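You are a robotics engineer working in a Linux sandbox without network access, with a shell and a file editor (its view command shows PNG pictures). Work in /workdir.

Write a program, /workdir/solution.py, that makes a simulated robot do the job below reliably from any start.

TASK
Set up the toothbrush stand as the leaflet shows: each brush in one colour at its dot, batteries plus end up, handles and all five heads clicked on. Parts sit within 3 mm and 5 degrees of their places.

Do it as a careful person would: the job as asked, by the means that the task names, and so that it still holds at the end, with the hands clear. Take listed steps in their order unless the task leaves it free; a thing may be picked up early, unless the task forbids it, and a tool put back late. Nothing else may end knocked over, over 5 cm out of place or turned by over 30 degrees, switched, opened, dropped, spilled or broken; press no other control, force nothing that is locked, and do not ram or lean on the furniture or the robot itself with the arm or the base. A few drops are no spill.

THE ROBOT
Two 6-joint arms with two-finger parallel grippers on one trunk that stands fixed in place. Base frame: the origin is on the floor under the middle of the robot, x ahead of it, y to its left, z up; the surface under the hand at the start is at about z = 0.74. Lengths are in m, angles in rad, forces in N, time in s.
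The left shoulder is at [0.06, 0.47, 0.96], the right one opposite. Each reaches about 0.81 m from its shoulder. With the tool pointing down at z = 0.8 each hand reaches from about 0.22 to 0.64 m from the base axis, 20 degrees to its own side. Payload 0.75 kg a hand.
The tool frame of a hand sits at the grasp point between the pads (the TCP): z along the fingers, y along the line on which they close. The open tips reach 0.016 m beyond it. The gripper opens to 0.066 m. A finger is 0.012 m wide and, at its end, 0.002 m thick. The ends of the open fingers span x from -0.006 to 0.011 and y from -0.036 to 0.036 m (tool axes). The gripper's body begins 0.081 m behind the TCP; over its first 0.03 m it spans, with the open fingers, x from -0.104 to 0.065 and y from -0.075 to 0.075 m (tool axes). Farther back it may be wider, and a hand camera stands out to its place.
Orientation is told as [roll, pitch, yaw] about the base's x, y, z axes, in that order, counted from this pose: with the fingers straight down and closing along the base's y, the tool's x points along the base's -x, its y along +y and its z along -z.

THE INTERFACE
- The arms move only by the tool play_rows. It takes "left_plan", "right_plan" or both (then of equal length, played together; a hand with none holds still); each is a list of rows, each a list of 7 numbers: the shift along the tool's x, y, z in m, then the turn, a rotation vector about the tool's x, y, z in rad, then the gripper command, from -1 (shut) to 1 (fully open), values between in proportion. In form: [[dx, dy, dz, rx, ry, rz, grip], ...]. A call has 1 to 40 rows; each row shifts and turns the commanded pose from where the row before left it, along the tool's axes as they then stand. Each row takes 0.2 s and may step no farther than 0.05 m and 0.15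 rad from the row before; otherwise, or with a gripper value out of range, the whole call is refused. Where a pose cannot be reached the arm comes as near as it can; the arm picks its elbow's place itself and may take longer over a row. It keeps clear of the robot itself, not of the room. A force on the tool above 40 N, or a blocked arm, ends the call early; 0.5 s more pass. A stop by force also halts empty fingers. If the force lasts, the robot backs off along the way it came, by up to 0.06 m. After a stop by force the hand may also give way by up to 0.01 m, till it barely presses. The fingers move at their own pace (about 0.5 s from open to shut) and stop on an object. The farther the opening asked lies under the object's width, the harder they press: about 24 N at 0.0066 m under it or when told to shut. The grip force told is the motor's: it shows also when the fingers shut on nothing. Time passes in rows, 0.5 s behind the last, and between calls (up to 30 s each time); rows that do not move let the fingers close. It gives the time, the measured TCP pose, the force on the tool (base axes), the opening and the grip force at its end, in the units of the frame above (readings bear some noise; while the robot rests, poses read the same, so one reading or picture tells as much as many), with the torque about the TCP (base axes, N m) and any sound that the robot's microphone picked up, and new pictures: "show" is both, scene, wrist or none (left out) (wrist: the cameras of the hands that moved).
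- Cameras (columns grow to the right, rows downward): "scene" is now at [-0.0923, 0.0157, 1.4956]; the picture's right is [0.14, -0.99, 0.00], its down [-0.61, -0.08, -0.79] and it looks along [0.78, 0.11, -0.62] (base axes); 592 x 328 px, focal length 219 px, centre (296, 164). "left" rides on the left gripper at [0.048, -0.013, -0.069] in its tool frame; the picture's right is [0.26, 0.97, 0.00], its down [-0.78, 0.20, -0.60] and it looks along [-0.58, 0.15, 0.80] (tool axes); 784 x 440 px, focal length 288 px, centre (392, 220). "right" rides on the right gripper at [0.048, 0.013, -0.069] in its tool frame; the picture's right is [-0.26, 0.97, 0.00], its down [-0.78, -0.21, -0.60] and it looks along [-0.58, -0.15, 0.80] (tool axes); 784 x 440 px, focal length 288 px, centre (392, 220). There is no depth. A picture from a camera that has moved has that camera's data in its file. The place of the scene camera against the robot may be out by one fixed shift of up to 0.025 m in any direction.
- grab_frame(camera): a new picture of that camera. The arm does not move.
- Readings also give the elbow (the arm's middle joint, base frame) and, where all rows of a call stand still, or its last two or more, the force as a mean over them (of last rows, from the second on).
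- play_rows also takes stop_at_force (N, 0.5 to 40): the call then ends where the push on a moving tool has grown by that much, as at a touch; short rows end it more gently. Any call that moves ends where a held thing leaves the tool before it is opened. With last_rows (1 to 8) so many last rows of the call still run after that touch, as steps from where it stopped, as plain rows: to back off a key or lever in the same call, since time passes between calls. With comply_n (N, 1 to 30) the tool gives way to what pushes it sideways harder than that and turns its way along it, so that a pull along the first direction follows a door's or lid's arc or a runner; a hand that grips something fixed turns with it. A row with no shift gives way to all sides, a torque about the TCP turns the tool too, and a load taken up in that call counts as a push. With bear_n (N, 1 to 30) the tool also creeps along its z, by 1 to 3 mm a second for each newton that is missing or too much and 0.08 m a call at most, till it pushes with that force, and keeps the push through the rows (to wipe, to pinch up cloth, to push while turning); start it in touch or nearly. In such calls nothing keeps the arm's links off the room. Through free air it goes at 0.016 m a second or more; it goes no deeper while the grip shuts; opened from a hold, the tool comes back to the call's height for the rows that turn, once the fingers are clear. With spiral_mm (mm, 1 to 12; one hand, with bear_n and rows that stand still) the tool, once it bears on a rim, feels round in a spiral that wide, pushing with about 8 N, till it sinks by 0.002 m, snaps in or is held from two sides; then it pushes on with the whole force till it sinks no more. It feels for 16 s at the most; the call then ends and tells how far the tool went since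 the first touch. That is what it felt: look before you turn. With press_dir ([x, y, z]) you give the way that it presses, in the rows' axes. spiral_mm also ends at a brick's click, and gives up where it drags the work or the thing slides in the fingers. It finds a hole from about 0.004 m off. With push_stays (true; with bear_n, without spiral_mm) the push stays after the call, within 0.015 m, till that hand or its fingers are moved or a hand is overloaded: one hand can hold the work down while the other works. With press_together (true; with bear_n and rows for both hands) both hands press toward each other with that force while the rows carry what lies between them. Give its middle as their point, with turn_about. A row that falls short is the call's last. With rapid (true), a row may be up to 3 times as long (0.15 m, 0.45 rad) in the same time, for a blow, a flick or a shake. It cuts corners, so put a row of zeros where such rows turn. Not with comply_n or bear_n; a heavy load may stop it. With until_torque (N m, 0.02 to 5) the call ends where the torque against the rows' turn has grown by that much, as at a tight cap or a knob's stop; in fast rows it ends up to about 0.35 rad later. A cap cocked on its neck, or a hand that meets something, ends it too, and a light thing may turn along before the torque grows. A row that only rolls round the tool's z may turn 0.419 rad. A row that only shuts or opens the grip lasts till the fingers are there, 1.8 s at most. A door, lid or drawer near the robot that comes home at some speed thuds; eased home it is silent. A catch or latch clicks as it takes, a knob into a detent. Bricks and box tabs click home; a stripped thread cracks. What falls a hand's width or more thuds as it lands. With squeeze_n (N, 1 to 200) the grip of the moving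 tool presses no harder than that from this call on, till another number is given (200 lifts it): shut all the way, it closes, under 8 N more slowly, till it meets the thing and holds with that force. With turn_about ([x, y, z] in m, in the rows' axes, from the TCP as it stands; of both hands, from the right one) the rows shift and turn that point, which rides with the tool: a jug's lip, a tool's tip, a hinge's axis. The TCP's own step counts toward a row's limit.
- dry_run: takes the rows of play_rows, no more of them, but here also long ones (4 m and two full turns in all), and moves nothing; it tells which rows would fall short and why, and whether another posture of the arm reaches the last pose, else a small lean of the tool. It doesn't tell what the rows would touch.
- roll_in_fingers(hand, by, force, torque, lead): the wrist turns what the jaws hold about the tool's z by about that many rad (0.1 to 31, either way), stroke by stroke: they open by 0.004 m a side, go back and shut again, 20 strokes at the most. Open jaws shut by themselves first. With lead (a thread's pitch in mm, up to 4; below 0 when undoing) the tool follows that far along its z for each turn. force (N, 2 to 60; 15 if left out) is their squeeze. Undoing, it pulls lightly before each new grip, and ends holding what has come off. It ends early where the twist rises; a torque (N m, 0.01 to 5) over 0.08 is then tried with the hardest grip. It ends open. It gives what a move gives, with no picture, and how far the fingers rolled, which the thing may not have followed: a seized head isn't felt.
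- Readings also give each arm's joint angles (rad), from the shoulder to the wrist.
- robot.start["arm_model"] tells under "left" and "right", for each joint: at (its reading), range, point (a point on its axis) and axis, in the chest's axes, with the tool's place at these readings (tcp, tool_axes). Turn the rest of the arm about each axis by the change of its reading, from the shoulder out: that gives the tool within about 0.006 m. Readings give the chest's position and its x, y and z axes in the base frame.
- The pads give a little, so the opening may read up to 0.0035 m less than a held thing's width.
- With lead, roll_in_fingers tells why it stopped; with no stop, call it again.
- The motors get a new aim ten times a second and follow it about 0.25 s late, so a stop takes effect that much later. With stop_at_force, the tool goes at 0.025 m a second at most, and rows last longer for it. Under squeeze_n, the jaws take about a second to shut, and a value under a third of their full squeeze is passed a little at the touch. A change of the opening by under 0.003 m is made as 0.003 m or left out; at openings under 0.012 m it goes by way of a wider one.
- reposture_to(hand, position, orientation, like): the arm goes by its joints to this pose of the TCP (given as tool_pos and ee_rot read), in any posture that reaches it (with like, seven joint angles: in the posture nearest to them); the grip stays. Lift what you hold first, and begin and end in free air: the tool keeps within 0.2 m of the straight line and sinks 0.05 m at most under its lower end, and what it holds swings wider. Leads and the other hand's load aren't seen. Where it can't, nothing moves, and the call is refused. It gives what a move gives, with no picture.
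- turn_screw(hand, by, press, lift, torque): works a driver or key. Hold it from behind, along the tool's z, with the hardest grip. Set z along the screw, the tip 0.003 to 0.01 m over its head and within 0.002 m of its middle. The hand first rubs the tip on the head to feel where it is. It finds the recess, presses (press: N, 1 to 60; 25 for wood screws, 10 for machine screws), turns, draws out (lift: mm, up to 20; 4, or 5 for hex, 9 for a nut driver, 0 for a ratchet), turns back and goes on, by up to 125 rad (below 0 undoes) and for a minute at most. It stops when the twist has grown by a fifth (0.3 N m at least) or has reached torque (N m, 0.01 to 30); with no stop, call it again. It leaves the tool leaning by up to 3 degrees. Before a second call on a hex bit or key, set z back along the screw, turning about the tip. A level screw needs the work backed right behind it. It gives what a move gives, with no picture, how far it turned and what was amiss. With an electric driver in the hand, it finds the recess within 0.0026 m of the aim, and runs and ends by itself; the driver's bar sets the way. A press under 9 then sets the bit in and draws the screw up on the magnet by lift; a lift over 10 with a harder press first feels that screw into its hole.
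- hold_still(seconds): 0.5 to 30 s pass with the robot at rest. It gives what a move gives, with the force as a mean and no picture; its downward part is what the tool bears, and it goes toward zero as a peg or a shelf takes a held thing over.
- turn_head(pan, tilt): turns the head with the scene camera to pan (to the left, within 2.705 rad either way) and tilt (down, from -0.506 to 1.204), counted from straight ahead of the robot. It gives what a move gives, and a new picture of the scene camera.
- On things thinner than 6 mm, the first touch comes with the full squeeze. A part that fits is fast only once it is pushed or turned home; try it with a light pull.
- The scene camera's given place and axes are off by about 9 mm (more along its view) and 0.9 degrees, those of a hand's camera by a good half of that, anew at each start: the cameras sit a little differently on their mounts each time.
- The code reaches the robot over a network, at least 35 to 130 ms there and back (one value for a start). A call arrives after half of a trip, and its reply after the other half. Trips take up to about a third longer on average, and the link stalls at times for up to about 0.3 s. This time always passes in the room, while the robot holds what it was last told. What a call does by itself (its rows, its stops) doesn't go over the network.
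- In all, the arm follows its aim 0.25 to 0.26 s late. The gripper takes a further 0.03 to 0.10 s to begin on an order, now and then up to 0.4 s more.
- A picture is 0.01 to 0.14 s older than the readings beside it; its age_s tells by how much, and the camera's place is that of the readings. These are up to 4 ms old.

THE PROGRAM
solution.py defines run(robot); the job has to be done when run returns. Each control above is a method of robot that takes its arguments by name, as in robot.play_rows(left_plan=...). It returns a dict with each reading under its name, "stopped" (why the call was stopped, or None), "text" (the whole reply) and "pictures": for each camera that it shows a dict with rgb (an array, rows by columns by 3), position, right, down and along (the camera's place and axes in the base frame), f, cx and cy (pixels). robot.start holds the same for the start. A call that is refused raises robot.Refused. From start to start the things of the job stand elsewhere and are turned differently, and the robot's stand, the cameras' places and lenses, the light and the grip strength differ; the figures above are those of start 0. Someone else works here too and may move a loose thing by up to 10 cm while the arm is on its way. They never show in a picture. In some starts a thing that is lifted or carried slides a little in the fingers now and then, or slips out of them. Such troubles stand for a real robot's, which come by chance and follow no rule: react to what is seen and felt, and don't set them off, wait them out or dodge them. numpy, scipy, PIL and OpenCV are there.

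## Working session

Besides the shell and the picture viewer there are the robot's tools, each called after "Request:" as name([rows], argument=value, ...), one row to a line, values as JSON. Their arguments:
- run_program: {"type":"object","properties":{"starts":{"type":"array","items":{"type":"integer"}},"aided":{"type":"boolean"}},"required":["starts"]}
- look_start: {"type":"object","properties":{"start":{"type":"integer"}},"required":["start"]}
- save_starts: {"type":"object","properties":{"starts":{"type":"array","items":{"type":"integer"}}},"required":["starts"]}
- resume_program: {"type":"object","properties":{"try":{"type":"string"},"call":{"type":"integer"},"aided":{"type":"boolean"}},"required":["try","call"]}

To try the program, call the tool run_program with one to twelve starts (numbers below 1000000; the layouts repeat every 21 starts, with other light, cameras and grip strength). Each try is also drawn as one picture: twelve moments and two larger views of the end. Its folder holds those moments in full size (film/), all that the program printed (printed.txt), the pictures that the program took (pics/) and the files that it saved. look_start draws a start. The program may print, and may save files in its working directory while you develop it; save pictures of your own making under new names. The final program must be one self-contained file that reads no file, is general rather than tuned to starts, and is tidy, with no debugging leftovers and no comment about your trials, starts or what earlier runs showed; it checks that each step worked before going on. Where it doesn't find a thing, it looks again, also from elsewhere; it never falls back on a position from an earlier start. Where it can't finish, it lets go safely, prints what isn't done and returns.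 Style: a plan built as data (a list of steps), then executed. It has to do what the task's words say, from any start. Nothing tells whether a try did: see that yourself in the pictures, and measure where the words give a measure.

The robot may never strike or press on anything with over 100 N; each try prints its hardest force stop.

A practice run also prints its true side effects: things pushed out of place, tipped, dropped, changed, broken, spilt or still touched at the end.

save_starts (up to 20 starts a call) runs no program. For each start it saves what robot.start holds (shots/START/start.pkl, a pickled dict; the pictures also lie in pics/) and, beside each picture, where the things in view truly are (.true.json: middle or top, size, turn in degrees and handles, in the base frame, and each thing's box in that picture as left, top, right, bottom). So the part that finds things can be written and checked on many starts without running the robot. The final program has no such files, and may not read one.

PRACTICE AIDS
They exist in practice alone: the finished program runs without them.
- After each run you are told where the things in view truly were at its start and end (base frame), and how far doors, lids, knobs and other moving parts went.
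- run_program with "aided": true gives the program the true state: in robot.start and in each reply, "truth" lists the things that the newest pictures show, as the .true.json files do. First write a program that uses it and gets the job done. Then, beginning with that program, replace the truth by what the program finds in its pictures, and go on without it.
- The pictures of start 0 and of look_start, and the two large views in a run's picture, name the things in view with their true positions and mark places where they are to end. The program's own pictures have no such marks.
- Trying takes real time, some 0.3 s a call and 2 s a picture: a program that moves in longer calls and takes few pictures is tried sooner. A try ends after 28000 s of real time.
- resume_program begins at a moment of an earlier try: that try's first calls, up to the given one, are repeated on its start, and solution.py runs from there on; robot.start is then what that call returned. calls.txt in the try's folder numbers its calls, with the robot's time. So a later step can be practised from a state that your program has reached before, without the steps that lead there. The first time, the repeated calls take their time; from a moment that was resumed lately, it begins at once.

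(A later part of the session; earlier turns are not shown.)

View /workdir/view/a.png

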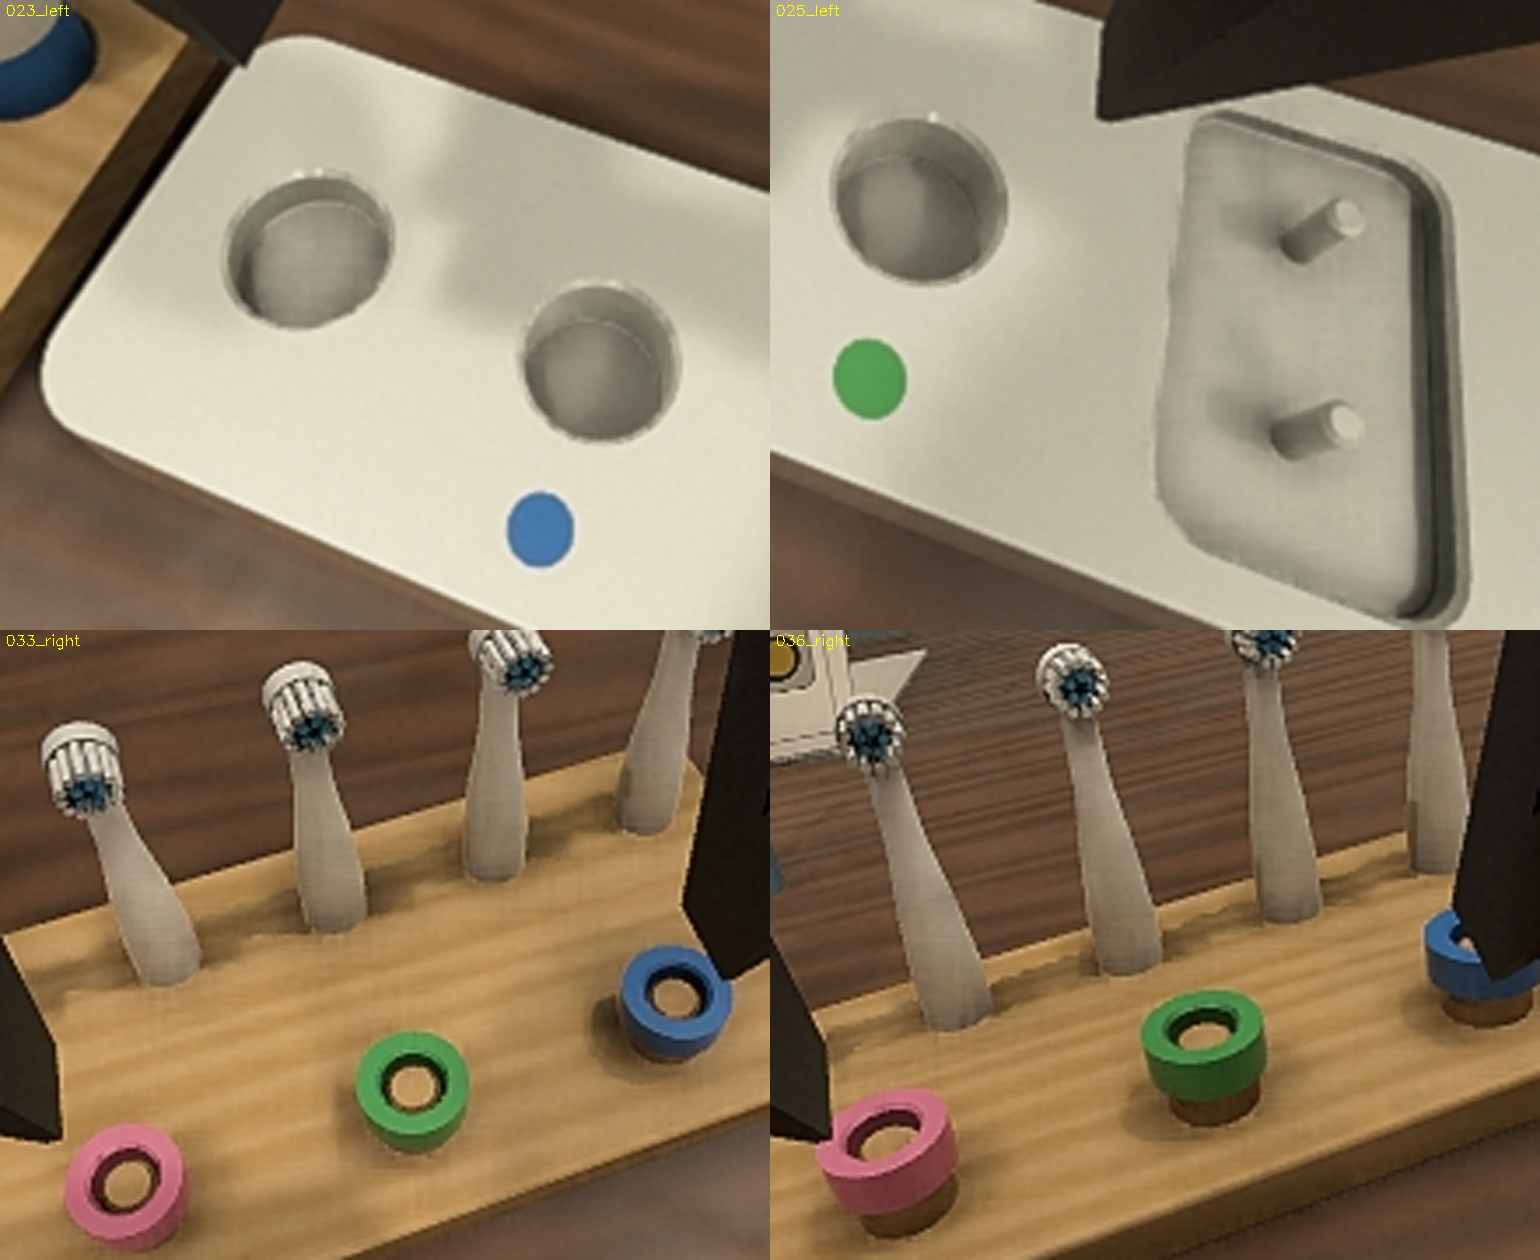

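```bash
cd /workdir; cat > tools/core0.py <<'E'
import numpy as np, cv2, pickle, time
from scipy.spatial.transform import Rotation as Rot
R0=np.diag([-1.,1,-1])
J=[0,1,3,4,5,6]
def rpy2R(r): return Rot.from_euler('xyz',r).as_matrix()@R0
def R2rpy(R): return Rot.from_matrix(R@R0).as_euler('xyz')
def Rz(a): c,s=np.cos(a),np.sin(a);return np.array([[c,-s,0],[s,c,0],[0,0,1.]])
def Ry(a): c,s=np.cos(a),np.sin(a);return np.array([[c,0,s],[0,1.,0],[-s,0,c]])
def Rx(a): c,s=np.cos(a),np.sin(a);return np.array([[1.,0,0],[0,c,-s],[0,s,c]])
def rv(R): return Rot.from_matrix(R).as_rotvec()
def ex(v): return Rot.from_rotvec(v).as_matrix()
UP=np.array([0.05955,0,0.3]);L2=0.3;L3=0.1998
LO=np.array([-3.05,-1.81,0.035,-3.05,-1.83,-3.05]);HI=np.array([3.05,1.22,3.1,3.05,2.19,3.05])
class Arm:
    def __init__(s,h):
        s.h=h;s.S=np.array([0.06,0.47 if h=='left' else -0.47,0.96]);s.sg=np.array([-1,1,1,-1,1,-1.]) if h=='left' else np.ones(6)
    def chain(s,q):
        R1=Rz(q[0]);R2=R1@Ry(q[1]);E=s.S+R2@UP;R3=R2@Ry(q[2]);W=E+R3[:,2]*L2;R4=R3@Rz(q[3]);R5=R4@Ry(q[4]);R=R5@Rz(q[5])
        return W+R[:,2]*L3,R,np.array([s.S,s.S,E,W,W,W]),np.array([R1[:,2],R1[:,1],R1[:,1],R3[:,2],R4[:,1],R[:,2]])
    def fk(s,q): return s.chain(q)[:2]
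    def jac(s,q):
        p,R,P,A=s.chain(q);return np.vstack([np.cross(A,p-P).T,A.T])
    def ik(s,p,R):
        W=p-R[:,2]*L3-s.S;r=np.hypot(W[0],W[1]);d=np.linalg.norm(W);L1=np.linalg.norm(UP);a0=np.arctan2(UP[0],UP[2])
        c=(d*d-L1*L1-L2*L2)/(2*L1*L2)
        if abs(c)>=1:return None
        e=np.arccos(c);q1=np.arctan2(W[1],W[0]);q2=np.arctan2(r,W[2])-np.arctan2(L2*np.sin(e),L1+L2*c)-a0;q3=e+a0
        M=(Rz(q1)@Ry(q2+q3)).T@R
        q=np.array([q1,q2,q3,np.arctan2(M[1,2],M[0,2]),np.arccos(np.clip(M[2,2],-1,1)),np.arctan2(M[2,1],-M[2,0])])
        return q if np.all(q>LO) and np.all(q<HI) else None
    def read(s,l): return np.array(l[s.h+'_joint angles'])[J]*s.sg
MOUNT={'left':(np.array([0.0478,-0.0128,-0.0697]),ex([-0.5436,-0.4187,1.2645])),'right':(np.array([0.0478,0.0128,-0.0697]),ex([-0.4485,-0.5825,1.7595]))}
class B:
    def __init__(s,robot):
        s.r=robot;s.last=robot.start;s.grip={'left':1,'right':1};s.log=[];s.arm={h:Arm(h) for h in('left','right')};s.qc={};s.trace=[]
    def absolute(s,h,p,R):
        s.last=s.r.reposture_to(hand=h,position=list(p),orientation=list(R2rpy(R)));s.qc[h]=s.arm[h].ik(np.array(p),R);s.note('repo',h)
    def note(s,tag,h):
        s.trace.append((tag,h,s.qc[h].copy(),{k:v for k,v in s.last.items() if k not in('pictures','truth')}))
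    def goq(s,h,q,hold=0,n=None,**k):
        a=s.arm[h];q0=s.qc[h];p0,Ra=a.fk(q0);p1,Rb=a.fk(q)
        n=n or int(max(1,np.ceil(np.linalg.norm(p1-p0)/0.035),np.ceil(np.abs(q-q0).sum()/0.2),np.ceil(np.linalg.norm(rv(Ra.T@Rb))/0.11)))
        rows=[]
        for i in range(1,n+1):
            p1,Rb=a.fk(q0+(q-q0)*i/n);rows.append([*map(float,Ra.T@(p1-p0)),*map(float,rv(Ra.T@Rb)),s.grip[h]]);p0,Ra=p1,Rb
        rows+=[[0,0,0,0,0,0,s.grip[h]]]*hold
        for i in range(0,len(rows),40): s.last=s.r.play_rows(**{h+'_plan':rows[i:i+40]},**k)
        s.qc[h]=q.copy();s.note('go',h)
        if s.last['stopped']:print('STOP',s.last['stopped'])
    def snap(s,c,name=None):
        r=s.r.grab_frame(camera=c); s.log.append((name,c,r,s.last,len(s.trace)))
        return r
    def save(s): pickle.dump((s.r.start,s.log,s.trace),open('log.pkl','wb'))
E
cat tools/core0.py > solution.py; cat >> solution.py <<'E'
def run(robot):
    b=B(robot);rng=np.random.default_rng(1)
    st=[t for t in robot.start['truth'] if t['name']=='toothbrush stand'][0]
    c=np.array(st['centre']);ax=Rz(np.radians(st['yaw']))[:,0];c[2]=0.765
    park={'left':[0.25,0.5,1.05],'right':[0.25,-0.5,1.05]}
    for h in park:b.absolute(h,park[h],R0)
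    for h in park:
        a=b.arm[h];k=0
        while k<30:
            az=np.arctan2(*(c-a.S)[1::-1])
            R=Rz(az+rng.uniform(-0.7,0.7))@Ry(-rng.uniform(-0.1,0.8))@Rz(rng.uniform(-1,1)*(0.5 if k%3 else 2.4))@R0
            t,Rm=MOUNT[h];ray=R@Rm@np.array([rng.uniform(-.2,.2),rng.uniform(-.55,-.1),1]);ray/=np.linalg.norm(ray)
            p=c+ax*rng.uniform(-0.06,0.02)-ray*rng.uniform(0.17,0.33)-R@t
            q=a.ik(p,R)
            if q is None or p[2]<0.905 or q[4]<0.35 or abs(q[3])>1.2 or q[2]<0.45 or abs(q[5])>2.8 or p[0]>0.66 or p[0]<0.2:continue
            if min(a.fk(b.qc[h]+(q-b.qc[h])*u)[0][2] for u in np.linspace(0,1,10))<0.9:continue
            b.goq(h,q,hold=1);b.snap(h);k+=1
        b.goq(h,a.ik(np.array(park[h]),R0))
    b.save()
E
```

```text
(no output)
```

Request:
run_program(starts=[5,17], aided=true)

```text
start 5: the program ran to its end; ended at 234 s after 124 calls; force stops 0; side effects: none; picture: runs/006_start5/film.png
truly, at the start (base frame, m): toothbrush stand middle [0.561, -0.01, 0.759], turned -176.0 degrees; blue battery case middle [0.679, 0.233, 0.762], turned 114.0 degrees; battery middle [0.548, 0.556, 0.765], turned -41.0 degrees; blue marker ring middle [0.473, -0.372, 0.764], turned 86.0 degrees; pink battery case middle [0.453, 0.504, 0.762], turned -10.0 degrees; battery middle [0.558, 0.128, 0.765], turned -16.0 degrees; pink marker ring middle [0.482, -0.26, 0.764], turned 86.0 degrees; green battery case middle [0.431, 0.145, 0.762], turned 42.0 degrees; battery middle [0.541, 0.197, 0.765], turned -165.0 degrees; green marker ring middle [0.478, -0.316, 0.764], turned 86.0 degrees; dust hood middle [0.651, -0.247, 0.782], turned -120.0 degrees; rinsing cup middle [0.507, -0.161, 0.781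], turned -94.0 degrees; toothpaste tube middle [0.421, -0.134, 0.801], turned 151.0 degrees; blue brush handle middle [0.5, 0.286, 0.8], turned -75.0 degrees; pink brush handle middle [0.471, 0.394, 0.8], turned -75.0 degrees; green brush handle middle [0.485, 0.34, 0.8], turned -75.0 degrees
truly, at the end (base frame, m): toothbrush stand middle [0.561, -0.01, 0.759], turned -176.0 degrees; blue battery case middle [0.679, 0.233, 0.762], turned 114.0 degrees; battery middle [0.548, 0.556, 0.765], turned -41.0 degrees; blue marker ring middle [0.473, -0.372, 0.764], turned 86.0 degrees; pink battery case middle [0.453, 0.504, 0.762], turned -10.0 degrees; battery middle [0.558, 0.128, 0.765], turned -16.0 degrees; pink marker ring middle [0.482, -0.26, 0.764], turned 86.0 degrees; green battery case middle [0.431, 0.145, 0.762], turned 42.0 degrees; battery middle [0.541, 0.197, 0.765], turned -165.0 degrees; green marker ring middle [0.478, -0.316, 0.764], turned 86.0 degrees; dust hood middle [0.651, -0.247, 0.782], turned -120.0 degrees; rinsing cup middle [0.507, -0.161, 0.781], turned -94.0 degrees; toothpaste tube middle [0.421, -0.134, 0.801], turned 151.0 degrees; blue brush handle middle [0.5, 0.286, 0.8], turned -75.0 degrees; pink brush handle middle [0.471, 0.394, 0.8], turned -75.0 degrees; green brush handle middle [0.485, 0.34, 0.8], turned -75.0 degrees

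start 17: the program ran to its end; ended at 245 s after 124 calls; force stops 0; side effects: none; picture: runs/006_start17/film.png
truly, at the start (base frame, m): toothbrush stand middle [0.476, 0.063, 0.759], turned 15.0 degrees; blue battery case middle [0.663, 0.44, 0.762], turned 19.0 degrees; battery middle [0.638, 0.327, 0.765], turned -121.0 degrees; blue marker ring middle [0.5, -0.226, 0.764], turned 82.0 degrees; pink battery case middle [0.638, 0.212, 0.762], turned -162.0 degrees; battery middle [0.6, 0.289, 0.765], turned 99.0 degrees; pink marker ring middle [0.514, -0.115, 0.764], turned 82.0 degrees; green battery case middle [0.367, 0.314, 0.762], turned -7.0 degrees; battery middle [0.322, 0.322, 0.765], turned -138.0 degrees; green marker ring middle [0.507, -0.17, 0.764], turned 82.0 degrees; dust hood middle [0.723, -0.123, 0.782], turned -29.0 degrees; rinsing cup middle [0.523, -0.351, 0.781], turned 145.0 degrees; toothpaste tube middle [0.352, -0.079, 0.801], turned 64.0 degrees; blue brush handle middle [0.561, 0.397, 0.8], turned -94.0 degrees; pink brush handle middle [0.569, 0.509, 0.8], turned -94.0 degrees; green brush handle middle [0.565, 0.453, 0.8], turned -94.0 degrees
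truly, at the end (base frame, m): toothbrush stand middle [0.476, 0.063, 0.759], turned 15.0 degrees; blue battery case middle [0.663, 0.44, 0.762], turned 19.0 degrees; battery middle [0.638, 0.327, 0.765], turned -121.0 degrees; blue marker ring middle [0.5, -0.226, 0.764], turned 82.0 degrees; pink battery case middle [0.638, 0.212, 0.762], turned -162.0 degrees; battery middle [0.6, 0.289, 0.765], turned 99.0 degrees; pink marker ring middle [0.514, -0.115, 0.764], turned 82.0 degrees; green battery case middle [0.367, 0.314, 0.762], turned -7.0 degrees; battery middle [0.322, 0.322, 0.765], turned -138.0 degrees; green marker ring middle [0.507, -0.17, 0.764], turned 82.0 degrees; dust hood middle [0.723, -0.123, 0.782], turned -29.0 degrees; rinsing cup middle [0.523, -0.351, 0.781], turned 145.0 degrees; toothpaste tube middle [0.352, -0.079, 0.801], turned 64.0 degrees; blue brush handle middle [0.561, 0.397, 0.8], turned -94.0 degrees; pink brush handle middle [0.569, 0.509, 0.8], turned -94.0 degrees; green brush handle middle [0.565, 0.453, 0.8], turned -94.0 degrees
```

```bash
cd /workdir; ls runs
```

```text
002_start1
003_start0
004_start2
005_start2
006_start17
006_start5
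```

```bash
cd /workdir; python3 - <<'E'
import sys;sys.path.insert(0,'/workdir/tools')
from core0 import *
st,L,T=pickle.load(open('runs/006_start17/log.pkl','rb'))
s=[t for t in st['truth'] if t['name']=='toothbrush stand'][0];c=np.array(s['centre']);c[2]=0.765;Rs=Rz(np.radians(s['yaw']))
ims=[]
for n,cam,r,l,k in L[0:60:5]:
    p=r['pictures'][cam];Rc=np.array([p['right'],p['down'],p['along']])
    x,y=np.meshgrid(np.arange(-.24,.24,.00065),np.arange(.075,-.075,-.00065));X=np.stack([x,y,0*x],-1)@Rs.T+c
    Y=(X-p['position'])@Rc.T;u=(Y[...,0]/Y[...,2]*p['f']+p['cx']).astype('f4');v=(Y[...,1]/Y[...,2]*p['f']+p['cy']).astype('f4')
    im=cv2.remap(p['rgb'][...,::-1],u,v,cv2.INTER_CUBIC)
    cv2.rectangle(im,(int(.05/.00065),int(.0325/.00065)),(int(.43/.00065),int(.1175/.00065)),(0,0,255),1);ims.append(im)
cv2.imwrite('view/a.png',np.hstack([np.vstack(ims[:6]),np.vstack(ims[6:])]))
E
```

```text
(no output)
```

View /workdir/view/a.png

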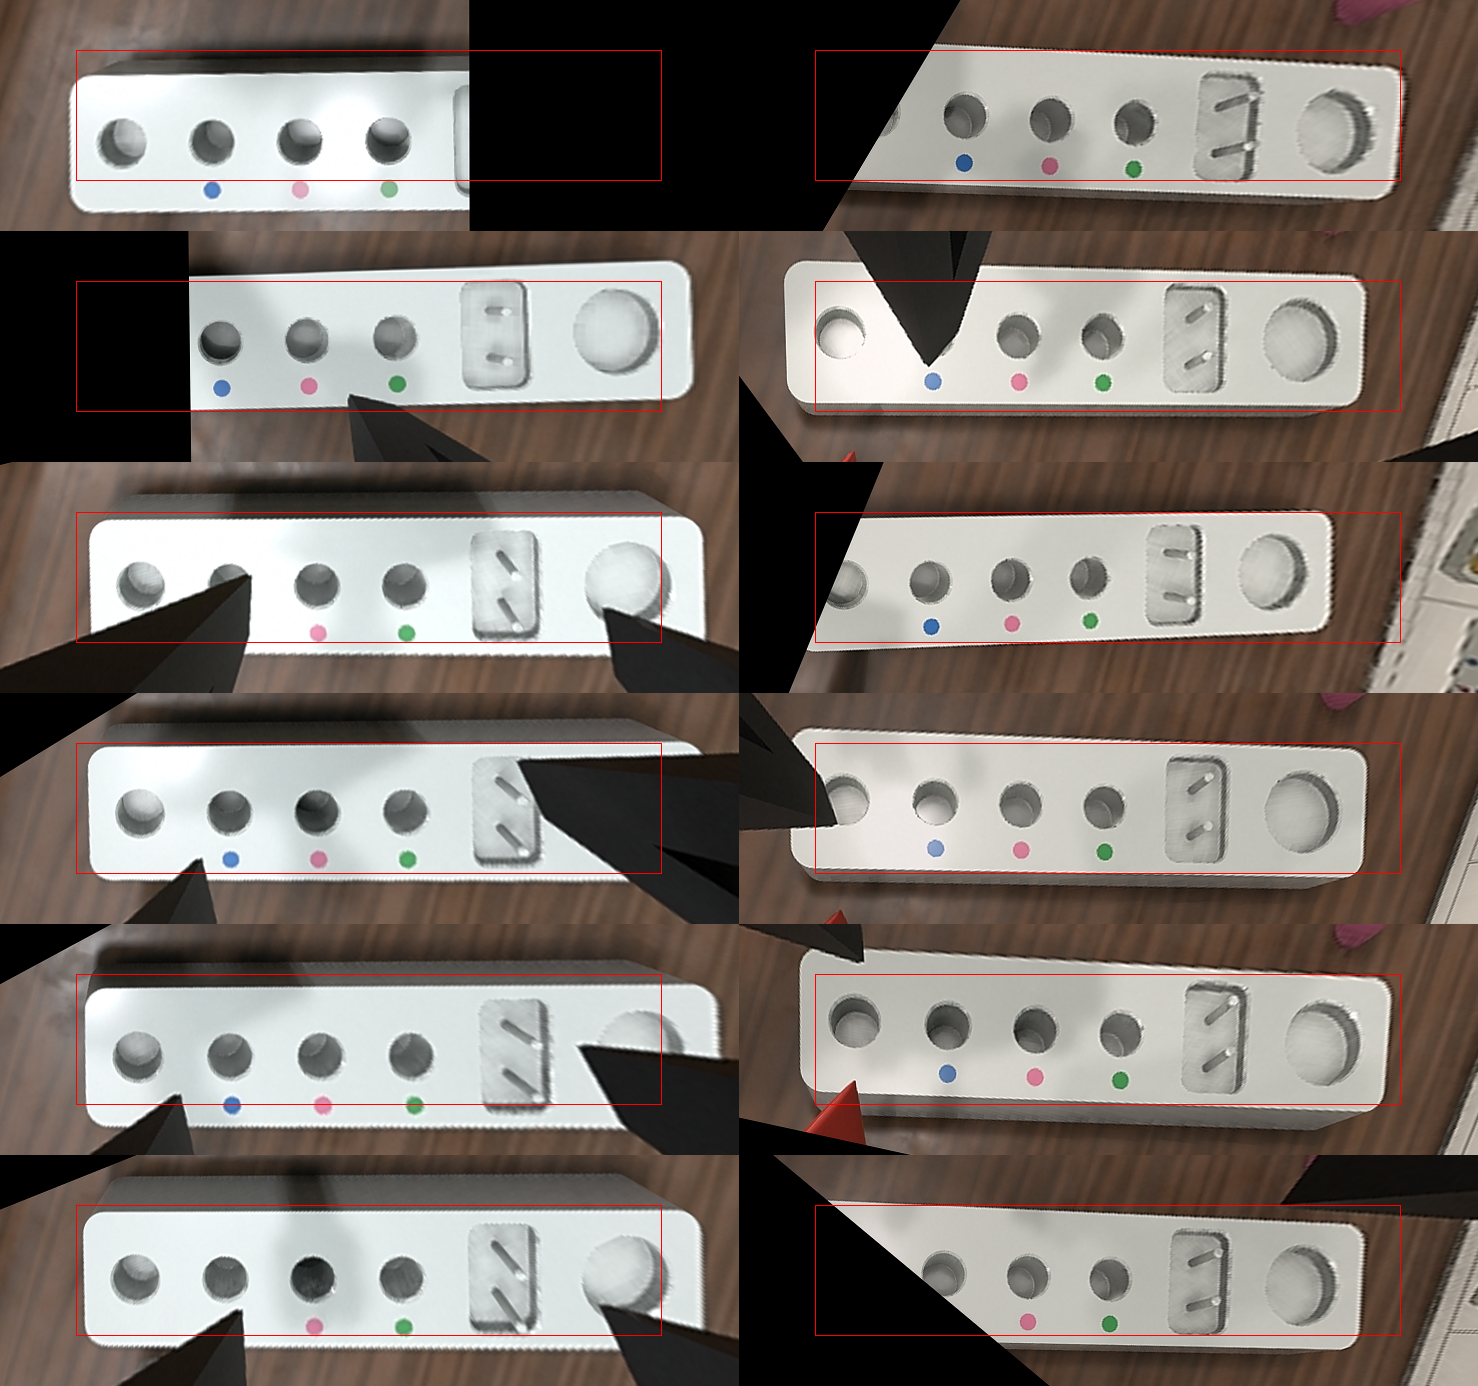

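```bash
cd /workdir; cat > tools/vis0.py <<'E'
from core0 import *
def circle(c,r,n,a0=0,a1=2*np.pi):
    a=a0+(np.arange(n)+.5)/n*(a1-a0);d=np.stack([np.cos(a),np.sin(a),0*a],1)
    return np.array(c)+r*d,np.stack([-d[:,1],d[:,0],0*a],1)
def line(a,b,n):
    a=np.array(a,float);b=np.array(b,float);u=(np.arange(n)+.5)[:,None]/n
    return a+(b-a)*u,np.tile((b-a)/np.linalg.norm(b-a),(n,1))
def rrect(c,hx,hy,r,step):
    out=[];c=np.array(c,float)
    for k,(sx,sy) in enumerate([(1,1),(-1,1),(-1,-1),(1,-1)]):
        out.append(circle(c+[sx*(hx-r),sy*(hy-r),0],r,max(2,int(1.57*r/step)),k*np.pi/2,(k+1)*np.pi/2))
    for a,b in [((hx,-hy+r),(hx,hy-r)),((hx-r,hy),(-hx+r,hy)),((-hx,hy-r),(-hx,-hy+r)),((-hx+r,-hy),(hx-r,-hy))]:
        out.append(line(c+[*a,0],c+[*b,0],max(2,int(np.hypot(a[0]-b[0],a[1]-b[1])/step))))
    return np.vstack([o[0] for o in out]),np.vstack([o[1] for o in out])
class Pic:
    def __init__(s,p):
        s.rgb=p['rgb'].astype('f4');s.f=p['f'];s.c=np.array([p['cx'],p['cy']])-0.5
        s.R=np.array([p['right'],p['down'],p['along']]).T;s.R=Rot.from_matrix(s.R).as_matrix();s.p=np.array(p['position'])
        s.lum=s.rgb.mean(2);s.h,s.w=s.lum.shape
        s.ch={'lum':s.lum,'min':s.rgb.min(2)}
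    def proj(s,X): return X[:,:2]/np.maximum(X[:,2:],1e-3)*s.f+s.c
def measure(pic,X,T,ch,L,pol=1):
    u=pic.proj(X);t=pic.proj(X+T*1e-4)-u;t/=np.linalg.norm(t,axis=1)[:,None]+1e-12;n=np.stack([-t[:,1],t[:,0]],1)
    s=np.arange(-L-1,L+1.01,0.5);P=0
    for o in(-1,0,1):
        g=(u+o*t)[:,None]+s[None,:,None]*n[:,None]
        P=P+cv2.remap(ch,g[...,0].astype('f4'),g[...,1].astype('f4'),cv2.INTER_LINEAR,borderMode=cv2.BORDER_REPLICATE)/3
    D=(P[:,2:]-P[:,:-2])*pol;sd=s[1:-1]
    k=np.argmax((D*np.exp(-.5*(sd/(L*.8))**2))[:,1:-1],1)+1;i=np.arange(len(u))
    for _ in range(2): k=np.clip(k+(D[i,k+1]>D[i,k])-(D[i,k-1]>D[i,k]),1,len(sd)-2)
    a,b,c=D[i,k-1],D[i,k],D[i,k+1]
    d=sd[k]+0.5*np.clip(0.5*(a-c)/np.minimum(a-2*b+c,-1e-6),-1,1)
    e=u+d[:,None]*n
    ok=(X[:,2]>0.02)&(e[:,0]>2)&(e[:,0]<pic.w-3)&(e[:,1]>2)&(e[:,1]<pic.h-3)&(u[:,0]>1)&(u[:,0]<pic.w-2)&(u[:,1]>1)&(u[:,1]<pic.h-2)
    return u,n,d,np.where(ok,b,0),P,k+1
E
cat > tools/stand0.py <<'E'
from vis0 import *
from scipy.optimize import least_squares
G0=dict(hx=.19,hy=.0425,rc=.012,x0=-.158,x1=-.103,x2=-.048,x3=.007,x4=.148,r0=.0152,r1=.0142,r4=.0295,dy=-.03,rd=.0055,hy0=0.)
def model(G):
    M=[('out',*rrect([0,0,0],G['hx'],G['hy'],G['rc'],.005),-1)]
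    for k in(1,2,3):
        M.append(('dot',*circle([G[f'x{k}'],G['dy'],0],G['rd'],16),1));M.append(('hole',*circle([G[f'x{k}'],G['hy0'],0],G['r1'],24),1))
    M.append(('hole',*circle([G['x0'],G['hy0'],0],G['r0'],24),1));M.append(('cup',*circle([G['x4'],G['hy0'],0],G['r4'],32),1))
    return np.vstack([m[1] for m in M]),np.vstack([m[2] for m in M]),np.concatenate([[m[3]]*len(m[1]) for m in M]),np.concatenate([[m[0]]*len(m[1]) for m in M])
def track(pic,G,R,t,Ls=(24,16,10,6,4,3,2.5)):
    X0,T0,pol,kind=model(G)
    dark=cv2.dilate(cv2.morphologyEx((pic.rgb.max(2)<50).astype('u1'),cv2.MORPH_OPEN,np.ones((9,9))),np.ones((7,7)))
    for L in Ls:
        X=X0@R.T+t;u,n,d,g,P,k=measure(pic,X,T0@R.T,pic.ch['min'],L,pol[:,None]);e=u+d[:,None]*n
        ei=np.clip(np.round(e).astype(int),0,[pic.w-1,pic.h-1]);ok=(g>10)&(dark[ei[:,1],ei[:,0]]==0)
        w0=ok*np.where(kind=='hole',.3,np.where(kind=='cup',.1,1))
        for it in range(4):
            X=X0@R.T+t;r=((e-pic.proj(X))*n).sum(1);sc=max(.4,L/4)
            w=w0/(1+(r/sc)**2)
            gr=np.c_[n,-(n*X[:,:2]).sum(1)/X[:,2]]*pic.f/X[:,2:];Jm=np.c_[gr,np.cross(X-t,gr)]
            H=Jm.T@(Jm*w[:,None]);dx=np.linalg.solve(H+np.diag([1e4]*3+[3e2]*3)*L,Jm.T@(w*r));t=t+dx[:3];R=ex(dx[3:])@R
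    return R,t,H,e,n,ok,r,kind
def init(pic,Rs,c):
    x,y=np.meshgrid(np.arange(-.26,.26,.002),np.arange(-.11,.11,.002));best=None
    for da in np.radians(np.arange(-8,9,2)):
      for dz in(-.015,0,.015):
        Ra=Rs@Rz(da);X=(np.stack([x,y,0*x+dz],-1).reshape(-1,3)@Ra.T+c-pic.p)@pic.R;u=pic.proj(X).reshape(*x.shape,2).astype('f4')
        m=pic.ch['min'];sc=np.where(pic.rgb.max(2)<45,0,np.where(m>110,1,-1)).astype('f4')
        I=cv2.remap(sc,u[...,0],u[...,1],cv2.INTER_LINEAR)
        Tm=-np.ones((63,210),'f4');Tm[10:53,10:200]=1
        for xx in(-.158,-.103,-.048,.007):cv2.circle(Tm,(int(105+xx/.002),31),6,-1,-1)
        C=cv2.matchTemplate(I,Tm,cv2.TM_CCORR);i,j=np.unravel_index(C.argmax(),C.shape)
        if best is None or C[i,j]>best[0]:best=(C[i,j],Ra,c+Ra@[x[0,j+105]-.001,y[i+31,0],dz])
    return pic.R.T@best[1],pic.R.T@(best[2]-pic.p)
if __name__=='__main__':
    np.set_printoptions(precision=2,suppress=True,linewidth=150)
    D=[]
    for run in['006_start17','006_start5']:
        st,L,T=pickle.load(open(f'/workdir/runs/{run}/log.pkl','rb'))
        s=[t for t in st['truth'] if t['name']=='toothbrush stand'][0];c=np.array(s['centre']);c[2]=0.765;Rs=Rz(np.radians(s['yaw']))
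        for n,cam,r,l,k in L:
            pic=Pic(r['pictures'][cam]);D.append(dict(run=run,cam=cam,pic=pic,l=l,k=k,T=T,c=c,Rs=Rs));D[-1]['R'],D[-1]['t']=init(pic,Rs,c)
    G=dict(G0);keys=[k for k in G if k!='hx']
    for it in range(4):
        A=np.zeros((len(keys)+3,)*2);bb=np.zeros(len(keys)+3);res=[]
        for d in D:
            pic=d['pic'];R,t,H,e,n,ok,r,kind=track(pic,G,d['R'],d['t'],*(() if it==0 else[(4,3,2.5,2)]));d.update(R=R,t=t,H=H,rms=np.median(np.abs(r[ok])),n=ok.sum());res.append(d['rms'])
            if d['rms']>.6:continue
            X0=model(G)[0];X=X0@R.T+t;u=pic.proj(X);gr=np.c_[n,-(n*X[:,:2]).sum(1)/X[:,2]]*pic.f/X[:,2:];Jp=np.c_[gr,np.cross(X-t,gr)]
            Jg=np.array([((pic.proj(model({**G,k:G[k]+1e-7})[0]@R.T+t)-u)*n).sum(1)/1e-7 for k in keys]).T
            xn=X[:,:2]/X[:,2:];Jg=np.c_[Jg,(xn*n).sum(1),(xn*n).sum(1)*(xn**2).sum(1)*pic.f,kind=='out']
            w=ok/(1+(r/.4)**2);W=np.sqrt(w)[:,None];Q=np.linalg.qr(Jp*W)[0];Jw=Jg*W;Jw-=Q@(Q.T@Jw);A+=Jw.T@Jw;bb+=Jw.T@(r*W[:,0])
        dx=np.linalg.solve(A,bb)
        for k,v in zip(keys,dx):G[k]+=v
        print({k:round(v*1e3,2) for k,v in G.items()},'df,k1,bias',np.round(dx[-3:],4),np.percentile(res,[10,50,90,100]))
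    for d in D:d['cp'],d['cR']=d['pic'].p,d['pic'].R;del d['pic']
    pickle.dump(D,open('/workdir/view/D.pkl','wb'))
    for d in D[:60:3]:
        Rt=d['Rs']@d['R'].T;pt=d['c']-Rt@d['t'];print(d['cam'],d['n'],round(d['rms'],2),(pt-d['cp'])*1e3,np.degrees(rv(Rt@d['cR'].T)),d['T'][d['k']-1][2])
E
cd tools; time python3 stand0.py
```

```text
{'hx': 190.0, 'hy': np.float64(42.3), 'rc': np.float64(13.44), 'x0': np.float64(-157.65), 'x1': np.float64(-101.61), 'x2': np.float64(-46.46), 'x3': np.float64(8.68), 'x4': np.float64(147.21), 'r0': np.float64(15.28), 'r1': np.float64(14.05), 'r4': np.float64(27.95), 'dy': np.float64(-29.38), 'rd': np.float64(5.26), 'hy0': np.float64(-0.04)} df,k1,bias [-0.64  0.    0.29] [0.13 0.25 0.36 0.42]
{'hx': 190.0, 'hy': np.float64(42.25), 'rc': np.float64(13.81), 'x0': np.float64(-157.55), 'x1': np.float64(-101.06), 'x2': np.float64(-45.83), 'x3': np.float64(9.36), 'x4': np.float64(146.67), 'r0': np.float64(15.39), 'r1': np.float64(14.0), 'r4': np.float64(27.24), 'dy': np.float64(-29.23), 'rd': np.float64(5.24), 'hy0': np.float64(-0.1)} df,k1,bias [-0.74 -0.    0.28] [0.11 0.17 0.26 0.34]
{'hx': 190.0, 'hy': np.float64(42.2), 'rc': np.float64(13.84), 'x0': np.float64(-157.59), 'x1': np.float64(-100.81), 'x2': np.float64(-45.51), 'x3': np.float64(9.7), 'x4': np.float64(146.56), 'r0': np.float64(15.47), 'r1': np.float64(13.96), 'r4': np.float64(27.04), 'dy': np.float64(-29.19), 'rd': np.float64(5.24), 'hy0': np.float64(-0.15)} df,k1,bias [-0.81 -0.    0.3 ] [0.1  0.15 0.22 0.31]
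{'hx': 190.0, 'hy': np.float64(42.15), 'rc': np.float64(13.79), 'x0': np.float64(-157.69), 'x1': np.float64(-100.7), 'x2': np.float64(-45.37), 'x3': np.float64(9.86), 'x4': np.float64(146.57), 'r0': np.float64(15.5), 'r1': np.float64(13.93), 'r4': np.float64(26.97), 'dy': np.float64(-29.17), 'rd': np.float64(5.24), 'hy0': np.float64(-0.2)} df,k1,bias [-0.96 -0.    0.34] [0.09 0.15 0.23 0.34]
left 232 0.17 [ 2.54  3.81 -9.18] [ 1.23  1.21 -1.06] [-0.66  0.25  1.65 -0.12  0.86  2.57]
left 233 0.07 [ 2.46  0.79 -6.88] [ 1.61  1.41 -0.48] [-0.81 -0.04  2.21  0.55  0.39  0.26]
left 184 0.12 [11.05 -2.9  -6.41] [ 1.44  0.83 -0.94] [-0.82  0.4   1.59 -0.01  0.73 -1.6 ]
left 245 0.19 [ 11.4   -0.73 -10.84] [ 2.28  0.91 -1.05] [-1.16  0.37  1.41  0.44  1.16 -2.12]
left 186 0.08 [13.26 -6.39 -4.44] [ 3.85  1.28 -0.72] [-1.24  0.13  1.81  0.52  1.   -2.21]
left 271 0.1 [ 0.52 -3.95 -5.36] [ 0.05  1.43 -1.31] [-0.74  0.16  1.8  -0.17  0.87  0.37]
left 240 0.1 [ 5.69 -6.96 -3.42] [ 0.74  1.69 -1.44] [-0.77  0.38  1.42 -0.01  1.09 -0.5 ]
left 233 0.11 [-0.98  0.12 -7.54] [ 1.09  2.3  -1.42] [-0.86  0.7   1.03  0.06  1.33  1.01]
left 227 0.12 [-1.75  4.04 -8.56] [ 0.74  1.75 -1.28] [-0.78  0.5   1.38 -0.11  1.11  1.8 ]
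left 233 0.22 [  2.35   8.47 -10.14] [ 0.23  1.88 -1.87] [-0.78  0.87  0.61  0.02  1.69  2.56]
right 302 0.14 [-11.82   9.07 -10.35] [-2.03 -2.88  1.37] [0.81 0.29 1.82 0.8  0.45 0.21]
right 226 0.14 [-7.51  9.64 -3.59] [-2.29 -4.1  -1.08] [ 0.78  0.84  0.63  0.03  1.6  -1.05]
right 211 0.21 [-10.8   16.44  -3.69] [ 1.35 -2.61  2.8 ] [ 1.26  0.2   1.99 -0.89  0.55 -0.58]
right 284 0.2 [-9.34  7.5  -7.36] [-0.84 -3.66 -0.34] [0.91 0.71 0.91 0.13 1.05 2.09]
right 259 0.12 [-10.93   9.23  -2.47] [ 0.34 -3.59  0.9 ] [ 1.03  0.69  1.08 -0.29  0.81  2.64]
right 332 0.22 [-6.49 10.21 -2.7 ] [-1.64 -4.11 -0.26] [ 0.91  0.51  1.11  0.01  1.28 -1.26]
right 293 0.16 [-6.76  8.31 -7.47] [-2.3  -3.37  0.29] [ 0.76  0.49  1.33  0.39  1.01 -0.87]
right 282 0.18 [-6.72  7.49 -1.74] [ 0.85 -3.82  0.34] [ 1.1   0.85  0.81 -0.39  1.18  1.82]
right 290 0.21 [-6.47 13.73  0.85] [-0.54 -4.01  1.4 ] [ 1.04  0.34  1.5  -0.45  0.99 -0.74]
right 353 0.28 [-13.46  11.78  -6.25] [-0.32 -3.21  1.96] [ 0.99  0.16  1.93 -0.06  0.37  2.14]
real	1m3.667s
user	1m1.167s
sys	0m2.636s
```

```bash
cd /workdir/tools; cat > stand1.py <<'E'
from stand0 import *
np.set_printoptions(precision=2,suppress=True,linewidth=150)
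D=pickle.load(open('/workdir/view/D.pkl','rb'));i=0
for run in['006_start17','006_start5']:
    st,L,T=pickle.load(open(f'/workdir/runs/{run}/log.pkl','rb'))
    for n,cam,r,l,k in L: D[i]['pic']=Pic(r['pictures'][cam]);i+=1
G=dict(hx=.19,hy=.0425,rc=.0138,x0=-.1577,x1=-.1,x2=-.045,x3=.01,x4=.1465,r0=.0155,r1=.014,r4=.027,dy=-.029,rd=.00525,hy0=0.);keys=[k for k in G if k not in('hx','hy')]
for it in range(8):
    A=np.zeros((len(keys)+3,)*2);bb=np.zeros(len(keys)+3);res=[];per={}
    for d in D:
        pic=d['pic'];R,t,H,e,n,ok,r,kind=track(pic,G,d['R'],d['t'],(5,3,2.5,2));d.update(R=R,t=t,H=H,rms=np.median(np.abs(r[ok])),n=ok.sum());res.append(d['rms'])
        for k in set(kind):per.setdefault((d['run'][4:],d['cam'],str(k)),[]).extend(r[ok&(kind==k)])
        X0=model(G)[0];X=X0@R.T+t;u=pic.proj(X);gr=np.c_[n,-(n*X[:,:2]).sum(1)/X[:,2]]*pic.f/X[:,2:];Jp=np.c_[gr,np.cross(X-t,gr)]
        Jg=np.array([((pic.proj(model({**G,k:G[k]+1e-7})[0]@R.T+t)-u)*n).sum(1)/1e-7 for k in keys]).T
        xn=X[:,:2]/X[:,2:];Jg=np.c_[Jg,(xn*n).sum(1),(xn*n).sum(1)*(xn**2).sum(1)*pic.f,kind=='out']
        w=ok/(1+(r/.4)**2)*np.where(kind=='cup',.1,1);W=np.sqrt(w)[:,None];Q=np.linalg.qr(Jp*W)[0];Jw=Jg*W;Jw-=Q@(Q.T@Jw);A+=Jw.T@Jw;bb+=Jw.T@(r*W[:,0])
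    dx=np.linalg.solve(A,bb)
    for k,v in zip(keys,dx):G[k]+=v*1.3
    if it>5:print({k:float(round(v*1e3,2)) for k,v in G.items()},'df,k1,bias',np.round(dx[-3:],4).tolist(),np.percentile(res,[10,50,90,100]))
for k,v in sorted(per.items()):print(k,round(np.median(v),2),round(np.median(np.abs(v)),2))
ims=[]
for d in D[0:120:20]:
    pic=d['pic'];x,y=np.meshgrid(np.arange(-.2,.2,.00027),np.arange(.047,-.047,-.00027));u=pic.proj(np.stack([x,y,0*x],-1).reshape(-1,3)@d['R'].T+d['t']).reshape(*x.shape,2).astype('f4')
    im=cv2.remap(pic.rgb[...,::-1].astype('u1'),u[...,0],u[...,1],cv2.INTER_CUBIC)
    for X in model(G)[0]:cv2.circle(im,(int(round((X[0]+.2)/.00027)),int(round((.047-X[1])/.00027))),1,(0,0,255),-1)
    ims.append(im)
cv2.imwrite('/workdir/view/a.png',np.vstack(ims[:4]))
for d in D:del d['pic']
pickle.dump(D,open('/workdir/view/D1.pkl','wb'))
E
time python3 stand1.py
```

```text
{'hx': 190.0, 'hy': 42.5, 'rc': 14.15, 'x0': -157.46, 'x1': -100.12, 'x2': -44.99, 'x3': 10.1, 'x4': 146.17, 'r0': 15.34, 'r1': 13.7, 'r4': 26.77, 'dy': -29.13, 'rd': 5.25, 'hy0': -0.44} df,k1,bias [0.4417, 0.0005, 0.0499] [0.09 0.12 0.17 0.24]
{'hx': 190.0, 'hy': 42.5, 'rc': 14.15, 'x0': -157.46, 'x1': -100.12, 'x2': -44.99, 'x3': 10.09, 'x4': 146.12, 'r0': 15.33, 'r1': 13.68, 'r4': 26.72, 'dy': -29.13, 'rd': 5.25, 'hy0': -0.45} df,k1,bias [0.4583, 0.0005, 0.0501] [0.09 0.12 0.18 0.24]
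('start17', 'left', 'cup') -0.16 0.56
('start17', 'left', 'dot') 0.01 0.14
('start17', 'left', 'hole') 0.21 0.58
('start17', 'left', 'out') -0.01 0.05
('start17', 'right', 'cup') -0.29 0.5
('start17', 'right', 'dot') 0.06 0.18
('start17', 'right', 'hole') -0.12 0.51
('start17', 'right', 'out') 0.02 0.05
('start5', 'left', 'cup') -0.43 0.8
('start5', 'left', 'dot') -0.02 0.17
('start5', 'left', 'hole') -0.13 0.49
('start5', 'left', 'out') 0.04 0.07
('start5', 'right', 'cup') 0.07 0.97
('start5', 'right', 'dot') -0.18 0.21
('start5', 'right', 'hole') -0.14 0.54
('start5', 'right', 'out') -0.01 0.05
real	0m24.199s
user	0m23.874s
sys	0m0.772s
```

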